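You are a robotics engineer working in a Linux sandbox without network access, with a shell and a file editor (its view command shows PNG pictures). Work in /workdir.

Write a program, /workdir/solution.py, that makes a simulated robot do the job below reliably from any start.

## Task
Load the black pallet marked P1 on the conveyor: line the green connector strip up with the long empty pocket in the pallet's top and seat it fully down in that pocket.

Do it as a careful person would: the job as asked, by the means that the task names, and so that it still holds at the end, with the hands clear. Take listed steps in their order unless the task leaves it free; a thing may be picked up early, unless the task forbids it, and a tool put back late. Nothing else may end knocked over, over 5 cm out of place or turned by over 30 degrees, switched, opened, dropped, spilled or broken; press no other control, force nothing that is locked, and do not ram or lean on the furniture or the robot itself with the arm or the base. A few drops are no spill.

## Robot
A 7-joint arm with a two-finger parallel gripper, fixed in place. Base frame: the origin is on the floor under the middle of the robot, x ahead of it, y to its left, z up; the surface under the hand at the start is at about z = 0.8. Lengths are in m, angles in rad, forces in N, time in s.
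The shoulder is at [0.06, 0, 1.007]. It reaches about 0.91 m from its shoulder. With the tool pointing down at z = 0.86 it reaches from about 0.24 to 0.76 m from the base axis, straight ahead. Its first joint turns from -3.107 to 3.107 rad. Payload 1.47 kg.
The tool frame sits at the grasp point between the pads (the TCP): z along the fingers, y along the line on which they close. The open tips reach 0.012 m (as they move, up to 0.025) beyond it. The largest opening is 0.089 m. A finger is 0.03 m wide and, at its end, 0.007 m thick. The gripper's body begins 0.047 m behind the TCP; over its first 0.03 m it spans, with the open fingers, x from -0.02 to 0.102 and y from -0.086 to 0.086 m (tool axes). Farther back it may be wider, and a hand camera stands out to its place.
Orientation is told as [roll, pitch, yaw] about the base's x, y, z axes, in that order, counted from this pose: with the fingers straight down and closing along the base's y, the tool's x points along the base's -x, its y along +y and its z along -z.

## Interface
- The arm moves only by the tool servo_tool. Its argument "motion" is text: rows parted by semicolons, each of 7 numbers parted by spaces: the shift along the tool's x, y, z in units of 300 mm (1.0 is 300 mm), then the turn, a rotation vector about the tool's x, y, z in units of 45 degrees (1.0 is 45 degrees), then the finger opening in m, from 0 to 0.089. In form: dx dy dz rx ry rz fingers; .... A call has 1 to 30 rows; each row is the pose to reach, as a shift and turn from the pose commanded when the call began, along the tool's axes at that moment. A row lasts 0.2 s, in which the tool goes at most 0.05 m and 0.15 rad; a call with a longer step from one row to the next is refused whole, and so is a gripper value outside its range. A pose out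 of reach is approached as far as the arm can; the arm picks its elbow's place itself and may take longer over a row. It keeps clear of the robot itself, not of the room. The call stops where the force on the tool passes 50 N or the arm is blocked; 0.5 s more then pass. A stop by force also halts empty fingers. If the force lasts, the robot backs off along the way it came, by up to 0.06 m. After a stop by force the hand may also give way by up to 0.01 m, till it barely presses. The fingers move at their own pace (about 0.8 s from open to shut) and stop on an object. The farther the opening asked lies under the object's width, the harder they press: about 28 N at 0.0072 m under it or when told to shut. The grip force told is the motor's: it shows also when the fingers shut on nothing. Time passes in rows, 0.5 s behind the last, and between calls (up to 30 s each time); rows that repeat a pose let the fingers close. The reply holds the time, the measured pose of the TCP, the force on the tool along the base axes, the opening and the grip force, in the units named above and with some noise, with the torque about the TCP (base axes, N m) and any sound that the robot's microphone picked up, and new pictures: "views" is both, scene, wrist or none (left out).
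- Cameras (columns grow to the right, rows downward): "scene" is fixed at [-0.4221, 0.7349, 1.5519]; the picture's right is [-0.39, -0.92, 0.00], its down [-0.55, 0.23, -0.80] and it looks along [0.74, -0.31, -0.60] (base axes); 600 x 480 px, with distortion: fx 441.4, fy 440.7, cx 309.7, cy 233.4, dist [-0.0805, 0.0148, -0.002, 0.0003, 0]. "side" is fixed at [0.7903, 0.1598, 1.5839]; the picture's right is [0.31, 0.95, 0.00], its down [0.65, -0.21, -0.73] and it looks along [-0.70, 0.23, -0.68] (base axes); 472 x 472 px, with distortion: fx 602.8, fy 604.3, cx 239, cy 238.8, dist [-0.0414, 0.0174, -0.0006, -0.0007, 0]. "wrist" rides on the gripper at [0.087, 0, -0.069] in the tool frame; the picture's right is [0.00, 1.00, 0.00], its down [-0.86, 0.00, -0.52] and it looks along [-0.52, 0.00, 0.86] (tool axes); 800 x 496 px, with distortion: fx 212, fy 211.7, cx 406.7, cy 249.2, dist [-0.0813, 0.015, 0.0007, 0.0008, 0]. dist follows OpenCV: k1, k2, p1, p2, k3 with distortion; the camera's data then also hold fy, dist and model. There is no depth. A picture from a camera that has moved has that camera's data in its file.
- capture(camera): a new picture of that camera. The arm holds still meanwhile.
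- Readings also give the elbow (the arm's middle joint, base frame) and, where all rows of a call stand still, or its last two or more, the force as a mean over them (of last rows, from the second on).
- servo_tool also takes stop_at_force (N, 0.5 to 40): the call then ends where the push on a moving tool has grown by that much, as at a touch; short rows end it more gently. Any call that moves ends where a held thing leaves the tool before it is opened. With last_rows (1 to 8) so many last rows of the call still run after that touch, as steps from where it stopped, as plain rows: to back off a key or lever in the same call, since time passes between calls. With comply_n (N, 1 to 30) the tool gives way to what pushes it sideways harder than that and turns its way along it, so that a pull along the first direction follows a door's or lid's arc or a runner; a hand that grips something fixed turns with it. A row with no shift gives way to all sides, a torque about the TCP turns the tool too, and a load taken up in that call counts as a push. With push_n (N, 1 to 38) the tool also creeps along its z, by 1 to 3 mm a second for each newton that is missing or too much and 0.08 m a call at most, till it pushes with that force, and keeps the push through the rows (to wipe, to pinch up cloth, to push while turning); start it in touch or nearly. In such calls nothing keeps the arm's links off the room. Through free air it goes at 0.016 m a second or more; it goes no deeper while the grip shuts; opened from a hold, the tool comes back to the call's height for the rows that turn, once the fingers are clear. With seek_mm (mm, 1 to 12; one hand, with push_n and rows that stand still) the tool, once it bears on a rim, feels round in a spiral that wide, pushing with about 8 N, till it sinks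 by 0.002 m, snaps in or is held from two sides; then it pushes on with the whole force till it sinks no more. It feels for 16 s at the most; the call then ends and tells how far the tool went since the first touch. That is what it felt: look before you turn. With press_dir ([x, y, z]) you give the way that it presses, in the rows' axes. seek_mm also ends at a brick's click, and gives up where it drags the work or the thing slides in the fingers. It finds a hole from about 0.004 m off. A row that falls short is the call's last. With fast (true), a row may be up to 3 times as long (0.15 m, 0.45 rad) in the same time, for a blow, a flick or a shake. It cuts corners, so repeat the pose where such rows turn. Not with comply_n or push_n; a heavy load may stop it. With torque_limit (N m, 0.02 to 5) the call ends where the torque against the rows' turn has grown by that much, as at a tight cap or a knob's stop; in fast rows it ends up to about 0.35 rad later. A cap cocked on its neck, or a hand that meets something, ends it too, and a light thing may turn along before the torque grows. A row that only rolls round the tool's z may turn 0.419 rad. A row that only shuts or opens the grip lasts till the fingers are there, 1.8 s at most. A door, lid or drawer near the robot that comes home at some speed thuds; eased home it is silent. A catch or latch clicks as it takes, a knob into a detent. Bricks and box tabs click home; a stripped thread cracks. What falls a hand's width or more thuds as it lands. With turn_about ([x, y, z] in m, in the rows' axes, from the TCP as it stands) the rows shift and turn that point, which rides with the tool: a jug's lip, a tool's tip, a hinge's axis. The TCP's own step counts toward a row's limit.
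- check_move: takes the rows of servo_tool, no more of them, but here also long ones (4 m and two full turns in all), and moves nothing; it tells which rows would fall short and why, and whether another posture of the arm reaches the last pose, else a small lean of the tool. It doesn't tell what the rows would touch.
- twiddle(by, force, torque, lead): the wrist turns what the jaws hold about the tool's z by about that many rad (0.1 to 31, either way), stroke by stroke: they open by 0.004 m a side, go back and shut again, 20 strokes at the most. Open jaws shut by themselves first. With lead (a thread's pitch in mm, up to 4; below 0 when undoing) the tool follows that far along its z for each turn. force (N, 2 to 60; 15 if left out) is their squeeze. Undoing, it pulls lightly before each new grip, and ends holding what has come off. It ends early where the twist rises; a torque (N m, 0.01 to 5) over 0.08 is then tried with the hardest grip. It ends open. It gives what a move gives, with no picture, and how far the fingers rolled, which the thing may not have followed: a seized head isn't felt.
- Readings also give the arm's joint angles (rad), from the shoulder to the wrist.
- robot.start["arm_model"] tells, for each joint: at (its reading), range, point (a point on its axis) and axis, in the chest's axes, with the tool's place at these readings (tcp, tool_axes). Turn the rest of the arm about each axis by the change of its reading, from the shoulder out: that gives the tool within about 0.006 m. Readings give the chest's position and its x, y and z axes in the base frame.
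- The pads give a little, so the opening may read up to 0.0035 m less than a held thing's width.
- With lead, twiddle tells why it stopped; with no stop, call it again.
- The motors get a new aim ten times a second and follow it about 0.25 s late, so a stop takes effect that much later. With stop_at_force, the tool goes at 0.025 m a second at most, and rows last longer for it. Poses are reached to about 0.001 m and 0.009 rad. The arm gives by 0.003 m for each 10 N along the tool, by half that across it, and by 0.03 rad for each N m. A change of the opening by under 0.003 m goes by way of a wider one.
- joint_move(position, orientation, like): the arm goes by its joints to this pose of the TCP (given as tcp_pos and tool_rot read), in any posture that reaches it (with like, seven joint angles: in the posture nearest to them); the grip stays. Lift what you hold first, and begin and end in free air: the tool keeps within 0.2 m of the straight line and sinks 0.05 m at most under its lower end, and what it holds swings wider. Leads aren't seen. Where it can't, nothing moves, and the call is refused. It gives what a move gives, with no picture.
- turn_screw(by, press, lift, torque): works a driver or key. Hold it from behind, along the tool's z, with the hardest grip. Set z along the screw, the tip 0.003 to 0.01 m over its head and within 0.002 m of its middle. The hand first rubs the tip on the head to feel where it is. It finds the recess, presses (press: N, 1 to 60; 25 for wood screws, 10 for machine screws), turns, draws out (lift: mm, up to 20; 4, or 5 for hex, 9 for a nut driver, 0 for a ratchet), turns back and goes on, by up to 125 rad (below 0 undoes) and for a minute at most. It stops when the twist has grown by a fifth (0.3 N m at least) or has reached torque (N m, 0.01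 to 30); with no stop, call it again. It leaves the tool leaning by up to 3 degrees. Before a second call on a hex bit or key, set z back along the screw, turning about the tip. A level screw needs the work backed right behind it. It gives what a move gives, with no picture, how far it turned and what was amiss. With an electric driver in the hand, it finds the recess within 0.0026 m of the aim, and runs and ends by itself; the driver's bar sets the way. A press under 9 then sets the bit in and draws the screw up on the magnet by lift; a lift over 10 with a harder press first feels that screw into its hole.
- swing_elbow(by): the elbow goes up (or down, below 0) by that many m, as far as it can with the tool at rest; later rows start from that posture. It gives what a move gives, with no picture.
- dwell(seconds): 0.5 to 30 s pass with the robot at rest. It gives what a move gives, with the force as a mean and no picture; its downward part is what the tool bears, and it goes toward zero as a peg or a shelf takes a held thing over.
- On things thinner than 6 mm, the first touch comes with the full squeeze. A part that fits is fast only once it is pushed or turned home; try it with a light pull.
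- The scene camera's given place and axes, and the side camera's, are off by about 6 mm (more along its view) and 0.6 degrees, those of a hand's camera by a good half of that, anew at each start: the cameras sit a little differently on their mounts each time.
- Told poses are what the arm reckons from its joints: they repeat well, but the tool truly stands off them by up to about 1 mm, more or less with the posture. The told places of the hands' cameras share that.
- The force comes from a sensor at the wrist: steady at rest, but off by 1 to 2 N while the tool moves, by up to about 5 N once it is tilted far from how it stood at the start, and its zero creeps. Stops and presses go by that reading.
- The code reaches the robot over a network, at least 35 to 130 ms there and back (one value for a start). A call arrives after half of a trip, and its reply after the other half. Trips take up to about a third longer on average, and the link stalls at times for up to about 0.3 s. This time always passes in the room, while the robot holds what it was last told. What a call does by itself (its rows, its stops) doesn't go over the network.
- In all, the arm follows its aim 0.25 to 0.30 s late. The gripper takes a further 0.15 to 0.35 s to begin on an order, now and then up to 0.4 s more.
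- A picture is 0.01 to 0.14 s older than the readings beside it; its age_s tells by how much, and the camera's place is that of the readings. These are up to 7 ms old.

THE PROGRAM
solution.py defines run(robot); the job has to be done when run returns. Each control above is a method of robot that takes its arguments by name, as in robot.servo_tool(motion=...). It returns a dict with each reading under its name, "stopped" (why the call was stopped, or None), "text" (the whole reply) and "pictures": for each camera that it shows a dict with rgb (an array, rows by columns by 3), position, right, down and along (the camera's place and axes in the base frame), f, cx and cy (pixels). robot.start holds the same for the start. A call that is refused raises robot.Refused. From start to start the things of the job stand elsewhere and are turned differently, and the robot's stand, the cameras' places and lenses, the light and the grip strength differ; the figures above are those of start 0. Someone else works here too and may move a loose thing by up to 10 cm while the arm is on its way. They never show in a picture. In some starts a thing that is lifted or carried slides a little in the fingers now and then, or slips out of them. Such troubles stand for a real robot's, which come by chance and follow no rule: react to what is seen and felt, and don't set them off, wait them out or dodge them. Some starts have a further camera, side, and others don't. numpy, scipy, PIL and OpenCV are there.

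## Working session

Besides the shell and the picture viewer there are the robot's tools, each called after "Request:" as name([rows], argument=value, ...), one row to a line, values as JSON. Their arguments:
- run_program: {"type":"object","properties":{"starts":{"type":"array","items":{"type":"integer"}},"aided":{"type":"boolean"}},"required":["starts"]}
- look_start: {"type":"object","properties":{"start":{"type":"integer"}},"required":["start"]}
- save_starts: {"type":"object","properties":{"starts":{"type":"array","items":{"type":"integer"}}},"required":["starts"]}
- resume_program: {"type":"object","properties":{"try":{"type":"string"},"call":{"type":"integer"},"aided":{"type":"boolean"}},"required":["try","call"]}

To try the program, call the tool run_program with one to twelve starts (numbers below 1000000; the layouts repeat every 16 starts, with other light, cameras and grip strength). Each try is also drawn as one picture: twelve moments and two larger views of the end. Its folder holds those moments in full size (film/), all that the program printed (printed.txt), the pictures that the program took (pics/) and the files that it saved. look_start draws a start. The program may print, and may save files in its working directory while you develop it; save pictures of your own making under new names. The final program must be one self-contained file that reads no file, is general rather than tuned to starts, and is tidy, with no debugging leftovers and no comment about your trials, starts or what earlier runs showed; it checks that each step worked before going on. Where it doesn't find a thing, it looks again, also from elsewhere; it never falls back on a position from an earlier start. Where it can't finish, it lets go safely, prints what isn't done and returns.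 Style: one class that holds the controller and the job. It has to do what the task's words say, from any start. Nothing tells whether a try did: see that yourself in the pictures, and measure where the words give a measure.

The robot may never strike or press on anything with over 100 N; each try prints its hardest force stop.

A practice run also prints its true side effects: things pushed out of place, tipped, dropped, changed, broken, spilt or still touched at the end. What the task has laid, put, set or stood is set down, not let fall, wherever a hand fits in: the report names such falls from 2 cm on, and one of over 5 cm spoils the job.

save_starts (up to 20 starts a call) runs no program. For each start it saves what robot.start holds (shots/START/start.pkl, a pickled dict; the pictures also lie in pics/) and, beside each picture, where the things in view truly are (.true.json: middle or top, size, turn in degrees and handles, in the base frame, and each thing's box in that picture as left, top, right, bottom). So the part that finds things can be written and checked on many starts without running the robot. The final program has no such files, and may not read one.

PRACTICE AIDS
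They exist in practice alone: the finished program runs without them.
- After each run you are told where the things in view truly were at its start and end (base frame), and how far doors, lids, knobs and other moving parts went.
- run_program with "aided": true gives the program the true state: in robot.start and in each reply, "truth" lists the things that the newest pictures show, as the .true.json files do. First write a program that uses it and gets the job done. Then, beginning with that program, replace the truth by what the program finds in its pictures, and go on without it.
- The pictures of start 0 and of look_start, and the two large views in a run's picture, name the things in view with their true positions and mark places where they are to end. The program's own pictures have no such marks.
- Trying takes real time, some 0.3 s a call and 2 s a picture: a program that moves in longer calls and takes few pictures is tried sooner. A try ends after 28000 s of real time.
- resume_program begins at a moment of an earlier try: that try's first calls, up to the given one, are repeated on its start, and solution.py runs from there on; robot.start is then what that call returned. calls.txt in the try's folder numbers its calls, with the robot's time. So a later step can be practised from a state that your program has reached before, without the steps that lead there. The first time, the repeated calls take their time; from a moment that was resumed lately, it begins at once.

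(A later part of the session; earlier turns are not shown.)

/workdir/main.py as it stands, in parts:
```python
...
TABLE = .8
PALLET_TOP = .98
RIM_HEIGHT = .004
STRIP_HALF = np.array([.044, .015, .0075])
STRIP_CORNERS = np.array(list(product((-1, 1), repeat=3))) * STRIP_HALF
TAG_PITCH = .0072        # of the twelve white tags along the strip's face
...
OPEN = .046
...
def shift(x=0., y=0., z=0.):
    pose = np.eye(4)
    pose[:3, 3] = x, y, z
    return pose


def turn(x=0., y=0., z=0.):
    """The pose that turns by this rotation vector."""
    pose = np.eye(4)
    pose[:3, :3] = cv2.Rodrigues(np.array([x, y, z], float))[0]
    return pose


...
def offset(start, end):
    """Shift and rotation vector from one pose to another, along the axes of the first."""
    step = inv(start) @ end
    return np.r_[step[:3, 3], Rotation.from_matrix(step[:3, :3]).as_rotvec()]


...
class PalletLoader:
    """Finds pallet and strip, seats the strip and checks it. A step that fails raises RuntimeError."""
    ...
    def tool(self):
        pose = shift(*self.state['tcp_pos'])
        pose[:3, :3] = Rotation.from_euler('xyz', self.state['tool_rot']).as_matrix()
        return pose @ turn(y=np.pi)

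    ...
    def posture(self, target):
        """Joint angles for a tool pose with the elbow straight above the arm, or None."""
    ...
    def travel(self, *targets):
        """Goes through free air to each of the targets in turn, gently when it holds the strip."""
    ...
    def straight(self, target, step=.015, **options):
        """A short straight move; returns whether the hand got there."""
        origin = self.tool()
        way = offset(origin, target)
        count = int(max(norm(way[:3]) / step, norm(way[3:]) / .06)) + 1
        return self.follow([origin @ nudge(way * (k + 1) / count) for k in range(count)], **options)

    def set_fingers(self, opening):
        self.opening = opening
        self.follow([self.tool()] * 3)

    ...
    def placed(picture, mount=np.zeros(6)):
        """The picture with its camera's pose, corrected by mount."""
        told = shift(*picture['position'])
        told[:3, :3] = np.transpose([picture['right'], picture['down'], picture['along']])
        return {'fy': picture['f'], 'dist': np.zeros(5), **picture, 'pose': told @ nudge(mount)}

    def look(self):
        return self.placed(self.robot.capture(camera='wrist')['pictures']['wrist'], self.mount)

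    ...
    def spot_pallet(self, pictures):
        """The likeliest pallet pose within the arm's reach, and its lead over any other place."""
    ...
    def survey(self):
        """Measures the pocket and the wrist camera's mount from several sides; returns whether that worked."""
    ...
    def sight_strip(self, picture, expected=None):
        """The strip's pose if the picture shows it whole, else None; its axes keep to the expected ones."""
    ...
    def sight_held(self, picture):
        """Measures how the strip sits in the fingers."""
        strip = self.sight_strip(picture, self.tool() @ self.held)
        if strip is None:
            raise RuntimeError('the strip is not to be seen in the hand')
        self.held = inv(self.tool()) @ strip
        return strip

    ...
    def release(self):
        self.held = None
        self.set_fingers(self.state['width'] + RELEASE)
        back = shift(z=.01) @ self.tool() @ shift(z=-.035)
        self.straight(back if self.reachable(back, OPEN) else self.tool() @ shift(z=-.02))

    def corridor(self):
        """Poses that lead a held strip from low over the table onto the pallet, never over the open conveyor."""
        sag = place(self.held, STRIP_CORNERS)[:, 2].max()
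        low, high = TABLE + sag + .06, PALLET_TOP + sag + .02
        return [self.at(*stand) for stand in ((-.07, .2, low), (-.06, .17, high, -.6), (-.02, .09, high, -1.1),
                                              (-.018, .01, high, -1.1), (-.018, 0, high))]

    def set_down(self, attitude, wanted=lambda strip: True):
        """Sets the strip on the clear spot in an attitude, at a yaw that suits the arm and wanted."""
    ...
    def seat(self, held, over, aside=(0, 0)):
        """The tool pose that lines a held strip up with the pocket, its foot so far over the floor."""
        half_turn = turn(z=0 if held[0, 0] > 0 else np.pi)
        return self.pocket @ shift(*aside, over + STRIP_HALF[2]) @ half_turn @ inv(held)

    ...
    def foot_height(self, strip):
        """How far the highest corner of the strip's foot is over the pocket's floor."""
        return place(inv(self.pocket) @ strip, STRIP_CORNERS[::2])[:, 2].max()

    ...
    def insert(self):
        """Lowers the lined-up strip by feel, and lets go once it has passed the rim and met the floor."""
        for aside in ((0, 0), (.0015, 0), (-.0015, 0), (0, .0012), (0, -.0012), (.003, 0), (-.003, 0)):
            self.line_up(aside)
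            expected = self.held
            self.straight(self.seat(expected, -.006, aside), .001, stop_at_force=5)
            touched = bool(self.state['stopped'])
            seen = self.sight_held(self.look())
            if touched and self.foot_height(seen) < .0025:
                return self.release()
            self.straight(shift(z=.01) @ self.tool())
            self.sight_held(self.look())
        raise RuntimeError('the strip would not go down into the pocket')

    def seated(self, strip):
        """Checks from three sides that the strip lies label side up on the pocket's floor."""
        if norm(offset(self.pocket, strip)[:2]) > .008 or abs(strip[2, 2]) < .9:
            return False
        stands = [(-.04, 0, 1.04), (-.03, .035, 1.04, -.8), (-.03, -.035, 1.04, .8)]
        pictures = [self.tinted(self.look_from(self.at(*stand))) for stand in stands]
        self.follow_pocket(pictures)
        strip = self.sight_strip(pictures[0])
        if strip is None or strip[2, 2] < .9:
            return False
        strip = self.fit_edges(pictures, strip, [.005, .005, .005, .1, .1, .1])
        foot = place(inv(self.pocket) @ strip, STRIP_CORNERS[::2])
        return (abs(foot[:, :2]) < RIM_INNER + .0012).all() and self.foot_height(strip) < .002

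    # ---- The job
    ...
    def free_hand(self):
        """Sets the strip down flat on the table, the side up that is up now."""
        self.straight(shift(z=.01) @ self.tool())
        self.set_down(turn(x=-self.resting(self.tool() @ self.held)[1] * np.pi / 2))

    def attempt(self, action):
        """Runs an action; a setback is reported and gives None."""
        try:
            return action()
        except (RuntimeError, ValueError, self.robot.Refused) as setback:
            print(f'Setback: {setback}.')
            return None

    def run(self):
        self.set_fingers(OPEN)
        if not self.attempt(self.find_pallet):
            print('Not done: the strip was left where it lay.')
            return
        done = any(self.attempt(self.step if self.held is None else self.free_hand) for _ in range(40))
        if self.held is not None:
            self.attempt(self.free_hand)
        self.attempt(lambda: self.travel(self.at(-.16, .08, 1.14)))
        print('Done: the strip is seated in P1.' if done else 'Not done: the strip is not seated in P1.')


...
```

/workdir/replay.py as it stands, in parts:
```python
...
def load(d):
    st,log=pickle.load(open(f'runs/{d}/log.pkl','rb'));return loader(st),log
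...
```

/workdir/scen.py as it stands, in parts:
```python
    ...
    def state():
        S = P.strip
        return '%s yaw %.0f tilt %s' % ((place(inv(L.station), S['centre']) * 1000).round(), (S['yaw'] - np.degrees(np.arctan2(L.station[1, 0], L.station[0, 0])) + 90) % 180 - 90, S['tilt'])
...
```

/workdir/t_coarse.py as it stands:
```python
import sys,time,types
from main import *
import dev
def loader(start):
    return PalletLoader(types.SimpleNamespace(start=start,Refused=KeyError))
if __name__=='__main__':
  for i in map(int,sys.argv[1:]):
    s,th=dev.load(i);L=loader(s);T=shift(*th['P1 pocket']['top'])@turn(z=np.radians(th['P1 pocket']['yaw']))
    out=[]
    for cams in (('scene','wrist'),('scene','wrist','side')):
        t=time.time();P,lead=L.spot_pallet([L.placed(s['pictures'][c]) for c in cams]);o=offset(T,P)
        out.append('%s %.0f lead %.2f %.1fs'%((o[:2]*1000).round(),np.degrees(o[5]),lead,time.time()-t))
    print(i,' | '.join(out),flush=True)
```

```bash
cd /workdir && python3 - <<'E'
s=open('main.py').read()
def rep(a,b):
    global s
    assert s.count(a)==1,(s.count(a),a)
    s=s.replace(a,b)
rep("low, high = TABLE + sag + .06, PALLET_TOP + sag + .02","low, high = TABLE + sag + .06, PALLET_TOP + min(sag + .02, .06)")
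rep("""            expected = self.held
            self.straight(self.seat(expected, -.006, aside), .001, stop_at_force=5)
            touched = bool(self.state['stopped'])
            seen = self.sight_held(self.look())
            if touched and self.foot_height(seen) < .0025:
                return self.release()
""","""            self.straight(self.seat(self.held, -.006, aside), .001, stop_at_force=5)
            touched, expected = bool(self.state['stopped']), self.tool() @ self.held
            seen = self.sight_strip(self.look(), expected)
            if touched and self.foot_height(expected if seen is None else seen) < SEATED:
                return self.release()
""")
rep("and self.foot_height(strip) < .002\n","and self.foot_height(strip) < SEATED\n")
rep("RIM_HEIGHT = .004\n","RIM_HEIGHT = .004\nSEATED = .0024          # a foot seen higher than this over the pocket's floor rests on the rim\n")
rep("""        self.straight(shift(z=.01) @ self.tool())
        self.set_down(turn(x=-self.resting""","""        self.set_down(turn(x=-self.resting""")
rep("if not self.attempt(self.find_pallet):","if not any(self.attempt(self.find_pallet) for _ in range(2)):")
open('main.py','w').write(s)
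E
cat > t_survey.py <<'E'
import os;os.environ['OMP_NUM_THREADS']=os.environ['OPENBLAS_NUM_THREADS']='1'
from replay import *
import multiprocessing as mp
cv2.setNumThreads(1)
def one(d):
    L,log=load(d);caps=[e for e in log if e['kind']=='capture' and 'find_pallet' in e['stack']][-6:]
    T=[t for e in log for t in e['reply'].get('truth',[]) if t['name']=='P1 pocket']
    if len(caps)<6 or not T: return d+' -'
    T=shift(*T[0]['top'])@turn(z=np.radians(T[0]['yaw']))
    P,lead=L.spot_pallet([L.placed(p) for p in L.robot.start['pictures'].values()]);it=iter(caps);del log
    L.look_from=lambda pose:L.placed(next(it)['reply']['pictures']['wrist'],L.mount);L.station=shift(z=-.98)@P;sc=[];ag=[]
    m,a=L.match_pallet,L.adjust
    def m2(*x): r=m(*x);sc.append(round(float(r[1]),2));return r
    def a2(*x): r=a(*x);ag.append(int(r));return r
    L.match_pallet,L.adjust=m2,a2;ok=L.survey();o=offset(T,L.pocket)
    return '%s %d cams lead %.2f off %s %s score %s agree %s err %s'%(d[:3]+d[9:],len(L.robot.start['pictures']),lead,np.r_[offset(T,P)[:2]*1000,np.degrees(offset(T,P)[5])].round(),ok,sc[0],ag[-1],np.r_[o[:3]*1000,np.degrees(o[5])].round(1))
if __name__=='__main__':
    with mp.Pool(2) as p:
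        for r in p.imap(one,[f.split('/')[1] for f in sorted(glob.glob('runs/0*/log.pkl')) if f.split('/')[1]>=sys.argv[1]]): print(r,flush=True)
E
python3 t_survey.py 008
```

```text
00835 3 cams lead 1.31 off [-6.  1. -3.] True score 0.79 agree 58 err [-0.9  0.2  0.1 -0.1]
00836 3 cams lead 1.85 off [ 1. -4. -3.] True score 0.75 agree 59 err [-0.7 -0.9  0.4 -0.6]
00837 3 cams lead 1.44 off [ 4. -3.  0.] True score 0.78 agree 58 err [-0.1  1.1  0.5 -0.7]
00838 3 cams lead 1.83 off [-1. -4. -3.] True score 0.75 agree 60 err [-0.3  0.1  0.7 -0.7]
00839 3 cams lead 1.47 off [-4.  1. -3.] True score 0.76 agree 58 err [ 0.4 -0.1 -0.8 -0.3]
00840 3 cams lead 1.81 off [-5. -2. -3.] True score 0.77 agree 57 err [ 0.3 -0.4  0.  -0.3]
00841 3 cams lead 1.61 off [-2. -2. -3.] True score 0.76 agree 59 err [-0.7 -0.5  0.2  1. ]
00842 3 cams lead 1.89 off [ 1. -4.  3.] True score 0.73 agree 60 err [-0.8 -0.3  1.7  0.1]
00843 3 cams lead 1.97 off [ 1. -7. -3.] True score 0.78 agree 57 err [ 0.3  0.1  0.  -0.2]
00844 3 cams lead 1.66 off [ 1. -7. -3.] True score 0.74 agree 57 err [ 0.5 -1.  -0.4 -0.3]
00845 3 cams lead 1.72 off [6. 3. 0.] True score 0.79 agree 57 err [-0.6  0.7  0.9  0.1]
00847 3 cams lead 1.75 off [ 2. -8.  3.] True score 0.74 agree 58 err [ 0.1  0.8 -1.   0.2]
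00948 3 cams lead 1.87 off [-10.   1.   3.] True score 0.75 agree 56 err [ 0.5  0.3 -0.2 -0.2]
00950 3 cams lead 1.50 off [-4.  5.  0.] True score 0.77 agree 57 err [-0.  -0.9  1.3  0.1]
009_start51 -
00961 3 cams lead 1.68 off [2. 3. 0.] True score 0.79 agree 57 err [-0.3 -0.3 -0.7 -0.2]
01048 3 cams lead 1.87 off [-10.   1.   3.] True score 0.75 agree 57 err [ 0.5  0.4 -0.1 -0.2]
01049 3 cams lead 1.50 off [-10.   4.  -3.] True score 0.76 agree 56 err [ 0.1 -1.   0.3 -0. ]
01050 3 cams lead 1.50 off [-4.  5.  0.] True score 0.77 agree 57 err [ 0.  -0.9  0.7 -0.1]
01051 3 cams lead 1.11 off [-6.  6. -3.] True score 0.77 agree 55 err [ 0.4  0.1  0.6 -0.6]
01052 3 cams lead 1.63 off [-5.  2. -3.] True score 0.76 agree 56 err [-0.7 -1.3 -0.1  0.1]
01055 3 cams lead 1.91 off [-9.  1. -3.] True score 0.76 agree 57 err [-1.3  0.1  1.2  0.2]
01057 3 cams lead 1.41 off [ 1.  1. -3.] True score 0.74 agree 56 err [ 0.7 -0.6 -0.1  0.2]
01063 3 cams lead 1.44 off [-1. -5. -3.] True score 0.76 agree 52 err [ 0.6  0.3  0.2 -0.5]
01165 3 cams lead 1.53 off [ 4. -4. -3.] True score 0.78 agree 57 err [-0.  -0.7 -0.3  0.1]
01166 3 cams lead 1.18 off [-8. -7.  0.] True score 0.77 agree 57 err [-0.3  0.  -0.1  0.3]
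01167 3 cams lead 1.42 off [-6. -0. -3.] True score 0.75 agree 56 err [ 0.5 -1.1 -0.4  0.1]
01170 3 cams lead 1.36 off [-4. 10. -3.] True score 0.77 agree 56 err [ 1.7 -0.1  0.4 -0.2]
01174 3 cams lead 1.80 off [-1. -1. -3.] True score 0.75 agree 55 err [-0.4  0.3  0.2  0.4]
01175 3 cams lead 1.39 off [-1.  1.  3.] True score 0.74 agree 56 err [ 1.3  0.4 -0.5  0.3]
01177 3 cams lead 1.85 off [ 2. -1.  0.] True score 0.76 agree 55 err [-1.   0.7  0.1 -0.2]
01179 3 cams lead 1.43 off [5. 1. 3.] True score 0.75 agree 56 err [-0.6 -0.2  0.2 -0. ]
```

```bash
cd /workdir && cat > t_two.py <<'E'
import os;os.environ['OMP_NUM_THREADS']=os.environ['OPENBLAS_NUM_THREADS']='1'
from replay import *
import multiprocessing as mp
cv2.setNumThreads(1)
POCK={i:dev.load(i)[1]['P1 pocket'] for i in range(16)}
def one(d):
    if d.isdigit(): st=dev.load(int(d))[0];n=int(d)
    else: st=pickle.load(open(f'runs/{d}/log.pkl','rb'))[0];n=int(d.split('start')[1])
    L=loader(st);p=POCK[n%16];T=shift(*p['top'])@turn(z=np.radians(p['yaw']))
    P,lead=L.spot_pallet([L.placed(st['pictures'][c]) for c in ('scene','wrist')]);o=offset(T,P)
    return n,n%16,round(float(lead),2),bool(norm(o[:2])<.03 and abs(o[5])<.16),len(st['pictures']),P[:2,3].round(2).tolist()
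if __name__=='__main__':
    ds=sorted(os.listdir('shots'))+[f.split('/')[1] for f in sorted(glob.glob('runs/0*/log.pkl')) if f.split('/')[1]>='007']
    with mp.Pool(2) as p: R=p.map(one,ds,1)
    print(len(R),'cams',{r[4] for r in R});print('wrong',[r for r in R if not r[3]]);print('low',sorted((r[2],r[0]) for r in R if r[3])[:14])
E
time python3 t_two.py
```

```text
72 cams {3}
wrong [(37, 5, 1.45, False, 3, [0.59, 0.1]), (51, 3, 1.06, False, 3, [0.32, 0.42]), (51, 3, 1.06, False, 3, [0.32, 0.42])]
low [(1.0, 27), (1.02, 66), (1.13, 33), (1.16, 63), (1.18, 50), (1.18, 50), (1.2, 14), (1.22, 6), (1.27, 15), (1.27, 70), (1.28, 23), (1.29, 5), (1.29, 17), (1.31, 12)]
real	3m18.666s
user	6m19.155s
sys	0m9.776s
```

```bash
cd /workdir && cat > t_look.py <<'E'
from replay import *
L,log=load('010_start51');caps=[e['reply']['pictures']['wrist'] for e in log if e['kind']=='capture'][:3];st=L.robot.start['pictures']
for name,ps in (('2+first',[st['scene'],st['wrist'],caps[0]]),('3+first',[*st.values(),caps[0]]),('2+all',[st['scene'],st['wrist'],*caps]),('first only',caps[:1])):
    t=time.process_time();P,lead=L.spot_pallet([L.placed(p) for p in ps]);print(name,P[:2,3].round(3),round(lead,2),round(time.process_time()-t,1))
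L2,_=load('008_start37');s2=L2.robot.start['pictures'];P,lead=L2.spot_pallet([L2.placed(s2[c]) for c in ('scene','wrist')]);print(P.round(2),dev.load(5)[1]['P1 pocket'])
cv2.imwrite('pics/look.png',np.hstack([caps[0]['rgb'],s2['wrist']['rgb']])[...,::-1])
for p in (.3,.5):
    print([L.posture(turn(z=a) @ shift(.36, 0, 1.27) @ turn(x=np.pi) @ turn(y=p)).round(2) for a in (0,1.1)])
E
python3 t_look.py
```

```text
2+first [0.32 0.42] 1.17 9.5
3+first [0.44  0.528] 1.02 12.6
2+all [0.444 0.536] 1.09 15.6
first only [0.34  0.436] 1.27 3.4
[[1.   0.   0.   0.59]
 [0.   1.   0.   0.1 ]
 [0.   0.   1.   0.98]
 [0.   0.   0.   1.  ]] {'name': 'P1 pocket', 'top': [0.587, 0.059, 0.98], 'size': [0.091, 0.033], 'yaw': 0.0}
[array([-0.  , -0.62,  0.  ,  1.78,  0.  ,  1.68, -0.  ]), array([ 1.3 , -0.52,  0.  ,  1.72, -0.06,  1.65,  0.19])]
[array([-0.  , -0.8 ,  0.  ,  1.98,  0.  ,  1.46, -0.  ]), array([ 1.34, -0.69,  0.  ,  1.93, -0.11,  1.41,  0.23])]
```

View /workdir/pics/look.png

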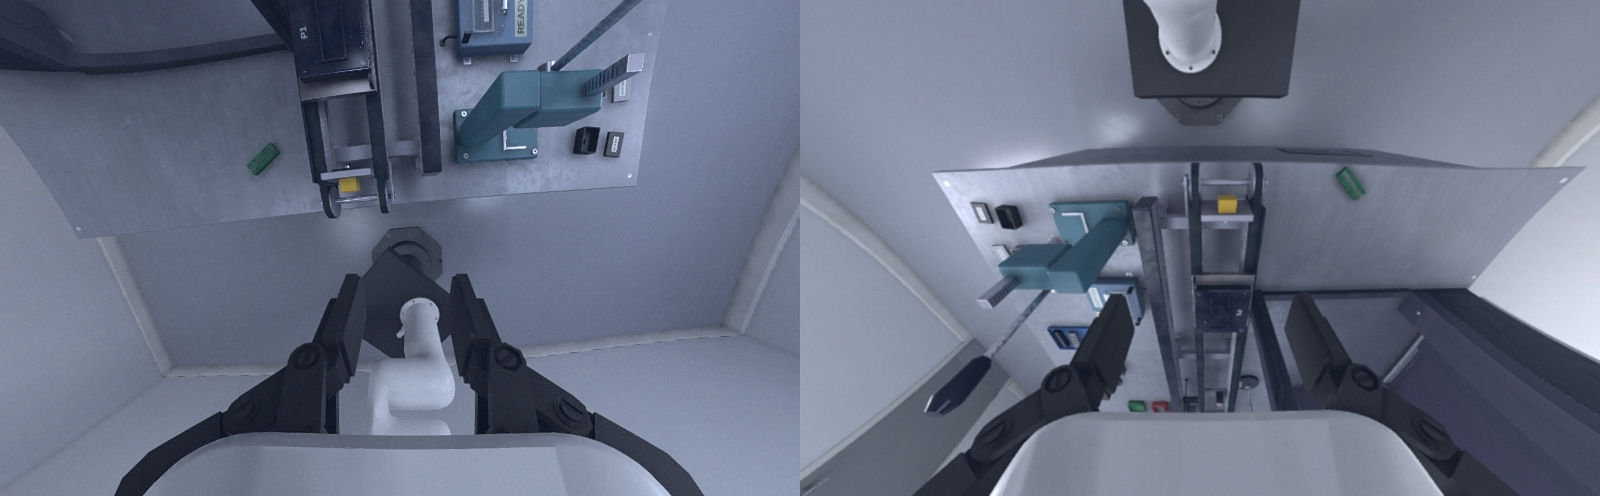

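```bash
cd /workdir && (cat main.py; cat <<'E'


def run(robot):
    import pickle
    L = PalletLoader(robot); L.set_fingers(OPEN); out = []
    P = [t for t in robot.start['truth'] if t['name'] == 'P1 pocket']
    az = np.arctan2(P[0]['top'][1], P[0]['top'][0]) if P else 0
    for d in (0, .4, -.4):
        L.travel(turn(z=az + d) @ shift(.4, 0, 1.27) @ turn(x=np.pi) @ turn(y=.5))
        r = robot.capture(camera='wrist'); out.append(r['pictures']['wrist'])
        if 'leant' in L.state['text']: print('leant')
    pickle.dump((robot.start, out), open('looks.pkl', 'wb'))
E
) > solution.py
```

```text
(no output)
```

Request:
run_program(starts=[37,51,27,66,33,63,14,6,23,29], aided=true)

```text
start 37: the program ran to its end; ended at 11 s after 8 calls; force stops 0; side effects: none; picture: runs/012_start37/film.png
truly, at the start (base frame, m): connector strip middle [0.345, 0.38, 0.807], turned -132.0 degrees; P1 pocket top [0.588, 0.059, 0.98], turned 0.0 degrees; left end switch plunger middle [0.375, 0.067, 0.954], slid to -0.0 (shut 0.0, open 0.004); press lever middle [0.485, -0.266, 1.114], turned to -0.0 degrees (shut 0.0, open 100.0); workpiece pallet middle [0.58, 0.066, 0.959], turned 0.0 degrees; press ram middle [0.445, -0.3, 0.995], slid to 0.0 (shut 0.0, open 0.052)
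truly, at the end (base frame, m): connector strip middle [0.345, 0.38, 0.807], turned -132.0 degrees; P1 pocket top [0.588, 0.059, 0.98], turned 0.0 degrees; press lever middle [0.485, -0.266, 1.114], turned to -0.0 degrees (shut 0.0, open 100.0); press ram middle [0.445, -0.3, 0.995], slid to 0.0 (shut 0.0, open 0.052); left end switch plunger middle [0.375, 0.067, 0.954], slid to -0.0 (shut 0.0, open 0.004); workpiece pallet middle [0.58, 0.066, 0.959], turned 0.0 degrees
truly, parts that move: left end switch plunger slides from 0 (shut) to 4 (open) mm: -0 at the start, -0 to -0 on the way, -0 at the end; press lever turns from 0 (shut) to 100 (open) degrees: -0 at the start, -0 to -0 on the way, -0 at the end; press ram slides from 0 (shut) to 52 (open) mm: 0 at the start, 0 to 0 on the way, 0 at the end

start 51: the program ran to its end; ended at 12 s after 8 calls; force stops 0; side effects: none; picture: runs/012_start51/film.png
truly, at the start (base frame, m): connector strip middle [0.163, 0.611, 0.807], turned -13.0 degrees; P1 pocket top [0.445, 0.528, 0.98], turned 45.0 degrees
truly, at the end (base frame, m): connector strip middle [0.163, 0.611, 0.807], turned -13.0 degrees; P1 pocket top [0.445, 0.528, 0.98], turned 45.0 degrees; press lever middle [0.602, 0.225, 1.114], turned to -0.0 degrees (shut 0.0, open 100.0); press ram middle [0.598, 0.173, 0.995], slid to 0.0 (shut 0.0, open 0.052)
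truly, parts that move: press lever turns from 0 (shut) to 100 (open) degrees: -0 at the start, -0 to -0 on the way, -0 at the end; press ram slides from 0 (shut) to 52 (open) mm: 0 at the start, 0 to 0 on the way, 0 at the end

start 27: the program ran to its end; ended at 11 s after 7 calls; force stops 0; side effects: none; picture: runs/012_start27/film.png
truly, at the start (base frame, m): connector strip middle [0.0, 0.747, 0.807], turned -4.0 degrees; P1 pocket top [0.338, 0.492, 0.98], turned 45.0 degrees
truly, at the end (base frame, m): connector strip middle [0.0, 0.747, 0.807], turned -4.0 degrees; P1 pocket top [0.338, 0.492, 0.98], turned 45.0 degrees; press lever middle [0.496, 0.19, 1.114], turned to -0.0 degrees (shut 0.0, open 100.0); press ram middle [0.491, 0.138, 0.995], slid to 0.0 (shut 0.0, open 0.052); workpiece pallet middle [0.328, 0.492, 0.959], turned 45.0 degrees
truly, parts that move: press lever turns from 0 (shut) to 100 (open) degrees: -0 at the start, -0 to -0 on the way, -0 at the end; press ram slides from 0 (shut) to 52 (open) mm: 0 at the start, 0 to 0 on the way, 0 at the end

start 66: the program ran to its end; ended at 12 s after 8 calls; force stops 0; side effects: none; picture: runs/012_start66/film.png
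truly, at the start (base frame, m): connector strip middle [0.629, 0.047, 0.807], turned -100.0 degrees; P1 pocket top [0.588, -0.341, 0.98], turned 0.0 degrees; workpiece pallet middle [0.58, -0.334, 0.959], turned 0.0 degrees
truly, at the end (base frame, m): connector strip middle [0.629, 0.047, 0.807], turned -100.0 degrees; P1 pocket top [0.588, -0.341, 0.98], turned 0.0 degrees

start 33: the program ran to its end; ended at 11 s after 8 calls; force stops 0; side effects: none; picture: runs/012_start33/film.png
truly, at the start (base frame, m): connector strip middle [0.163, 0.752, 0.807], turned -10.0 degrees; P1 pocket top [0.374, 0.528, 0.98], turned 45.0 degrees; left end switch plunger middle [0.218, 0.383, 0.954], slid to -0.0 (shut 0.0, open 0.004); workpiece pallet middle [0.364, 0.527, 0.959], turned 45.0 degrees; press lever middle [0.531, 0.225, 1.114], turned to -0.0 degrees (shut 0.0, open 100.0); press ram middle [0.527, 0.173, 0.995], slid to 0.0 (shut 0.0, open 0.052)
truly, at the end (base frame, m): connector strip middle [0.163, 0.752, 0.807], turned -10.0 degrees; P1 pocket top [0.374, 0.528, 0.98], turned 45.0 degrees; press lever middle [0.531, 0.225, 1.114], turned to -0.0 degrees (shut 0.0, open 100.0); press ram middle [0.527, 0.173, 0.995], slid to 0.0 (shut 0.0, open 0.052); left end switch plunger middle [0.218, 0.383, 0.954], slid to -0.0 (shut 0.0, open 0.004); workpiece pallet middle [0.364, 0.527, 0.959], turned 45.0 degrees
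truly, parts that move: left end switch plunger slides from 0 (shut) to 4 (open) mm: -0 at the start, -0 to -0 on the way, -0 at the end; press lever turns from 0 (shut) to 100 (open) degrees: -0 at the start, -0 to -0 on the way, -0 at the end; press ram slides from 0 (shut) to 52 (open) mm: 0 at the start, 0 to 0 on the way, 0 at the end

start 63: the program ran to its end; ended at 12 s after 8 calls; force stops 0; side effects: none; picture: runs/012_start63/film.png
truly, at the start (base frame, m): connector strip middle [0.164, 0.443, 0.807], turned 128.0 degrees; P1 pocket top [0.445, 0.528, 0.98], turned 45.0 degrees
truly, at the end (base frame, m): connector strip middle [0.164, 0.443, 0.807], turned 128.0 degrees; P1 pocket top [0.445, 0.528, 0.98], turned 45.0 degrees; press lever middle [0.602, 0.225, 1.114], turned to -0.0 degrees (shut 0.0, open 100.0); press ram middle [0.598, 0.173, 0.995], slid to 0.0 (shut 0.0, open 0.052)
truly, parts that move: press lever turns from 0 (shut) to 100 (open) degrees: -0 at the start, -0 to -0 on the way, -0 at the end; press ram slides from 0 (shut) to 52 (open) mm: 0 at the start, 0 to 0 on the way, 0 at the end

start 14: the program ran to its end; ended at 12 s after 8 calls; force stops 0; side effects: none; picture: runs/012_start14/film.png
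truly, at the start (base frame, m): connector strip middle [0.313, 0.537, 0.807], turned 128.0 degrees; P1 pocket top [0.48, 0.422, 0.98], turned 45.0 degrees; workpiece pallet middle [0.47, 0.421, 0.959], turned 45.0 degrees; press lever middle [0.637, 0.119, 1.114], turned to -0.0 degrees (shut 0.0, open 100.0)
truly, at the end (base frame, m): connector strip middle [0.313, 0.537, 0.807], turned 128.0 degrees; P1 pocket top [0.48, 0.422, 0.98], turned 45.0 degrees; press lever middle [0.637, 0.119, 1.114], turned to -0.0 degrees (shut 0.0, open 100.0); press ram middle [0.633, 0.067, 0.995], slid to 0.0 (shut 0.0, open 0.052); workpiece pallet middle [0.47, 0.421, 0.959], turned 45.0 degrees
truly, parts that move: press lever turns from 0 (shut) to 100 (open) degrees: -0 at the start, -0 to -0 on the way, -0 at the end; press ram slides from 0 (shut) to 52 (open) mm: 0 at the start, 0 to 0 on the way, 0 at the end

start 6: the program ran to its end; ended at 12 s after 7 calls; force stops 0; side effects: none; picture: runs/012_start6/film.png
truly, at the start (base frame, m): connector strip middle [0.163, 0.642, 0.807], turned -44.0 degrees; P1 pocket top [0.338, 0.492, 0.98], turned 45.0 degrees; left end switch plunger middle [0.182, 0.348, 0.954], slid to -0.0 (shut 0.0, open 0.004)
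truly, at the end (base frame, m): connector strip middle [0.163, 0.642, 0.807], turned -44.0 degrees; P1 pocket top [0.338, 0.492, 0.98], turned 45.0 degrees; press lever middle [0.496, 0.19, 1.114], turned to -0.0 degrees (shut 0.0, open 100.0); press ram middle [0.491, 0.138, 0.995], slid to 0.0 (shut 0.0, open 0.052); left end switch plunger middle [0.182, 0.348, 0.954], slid to -0.0 (shut 0.0, open 0.004); workpiece pallet middle [0.328, 0.492, 0.959], turned 45.0 degrees
truly, parts that move: left end switch plunger slides from 0 (shut) to 4 (open) mm: -0 at the start, -0 to -0 on the way, -0 at the end; press lever turns from 0 (shut) to 100 (open) degrees: -0 at the start, -0 to -0 on the way, -0 at the end; press ram slides from 0 (shut) to 52 (open) mm: 0 at the start, 0 to 0 on the way, 0 at the end

start 23: the program ran to its end; ended at 13 s after 8 calls; force stops 0; side effects: none; picture: runs/012_start23/film.png
truly, at the start (base frame, m): connector strip middle [0.141, 0.504, 0.807], turned 175.0 degrees; P1 pocket top [0.551, 0.422, 0.98], turned 45.0 degrees; press lever middle [0.708, 0.119, 1.114], turned to -0.0 degrees (shut 0.0, open 100.0); workpiece pallet middle [0.54, 0.421, 0.959], turned 45.0 degrees
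truly, at the end (base frame, m): connector strip middle [0.141, 0.504, 0.807], turned 175.0 degrees; P1 pocket top [0.551, 0.422, 0.98], turned 45.0 degrees; press lever middle [0.708, 0.119, 1.114], turned to -0.0 degrees (shut 0.0, open 100.0); press ram middle [0.704, 0.067, 0.995], slid to 0.0 (shut 0.0, open 0.052)
truly, parts that move: press lever turns from 0 (shut) to 100 (open) degrees: -0 at the start, -0 to -0 on the way, -0 at the end; press ram slides from 0 (shut) to 52 (open) mm: 0 at the start, 0 to 0 on the way, 0 at the end

start 29: the program ran to its end; ended at 11 s after 8 calls; force stops 0; side effects: none; picture: runs/012_start29/film.png
truly, at the start (base frame, m): connector strip middle [0.571, 0.431, 0.807], turned -24.0 degrees; P1 pocket top [0.538, 0.109, 0.98], turned 0.0 degrees; left end switch plunger middle [0.325, 0.117, 0.954], slid to -0.0 (shut 0.0, open 0.004); press lever middle [0.435, -0.216, 1.114], turned to -0.0 degrees (shut 0.0, open 100.0); workpiece pallet middle [0.53, 0.116, 0.959], turned 0.0 degrees; press ram middle [0.395, -0.25, 0.995], slid to 0.0 (shut 0.0, open 0.052)
truly, at the end (base frame, m): connector strip middle [0.571, 0.431, 0.807], turned -24.0 degrees; P1 pocket top [0.538, 0.109, 0.98], turned 0.0 degrees; press lever middle [0.435, -0.216, 1.114], turned to -0.0 degrees (shut 0.0, open 100.0); press ram middle [0.395, -0.25, 0.995], slid to 0.0 (shut 0.0, open 0.052); left end switch plunger middle [0.325, 0.117, 0.954], slid to -0.0 (shut 0.0, open 0.004); workpiece pallet middle [0.53, 0.116, 0.959], turned 0.0 degrees
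truly, parts that move: left end switch plunger slides from 0 (shut) to 4 (open) mm: -0 at the start, -0 to -0 on the way, -0 at the end; press lever turns from 0 (shut) to 100 (open) degrees: -0 at the start, -0 to -0 on the way, -0 at the end; press ram slides from 0 (shut) to 52 (open) mm: 0 at the start, 0 to 0 on the way, 0 at the end
```

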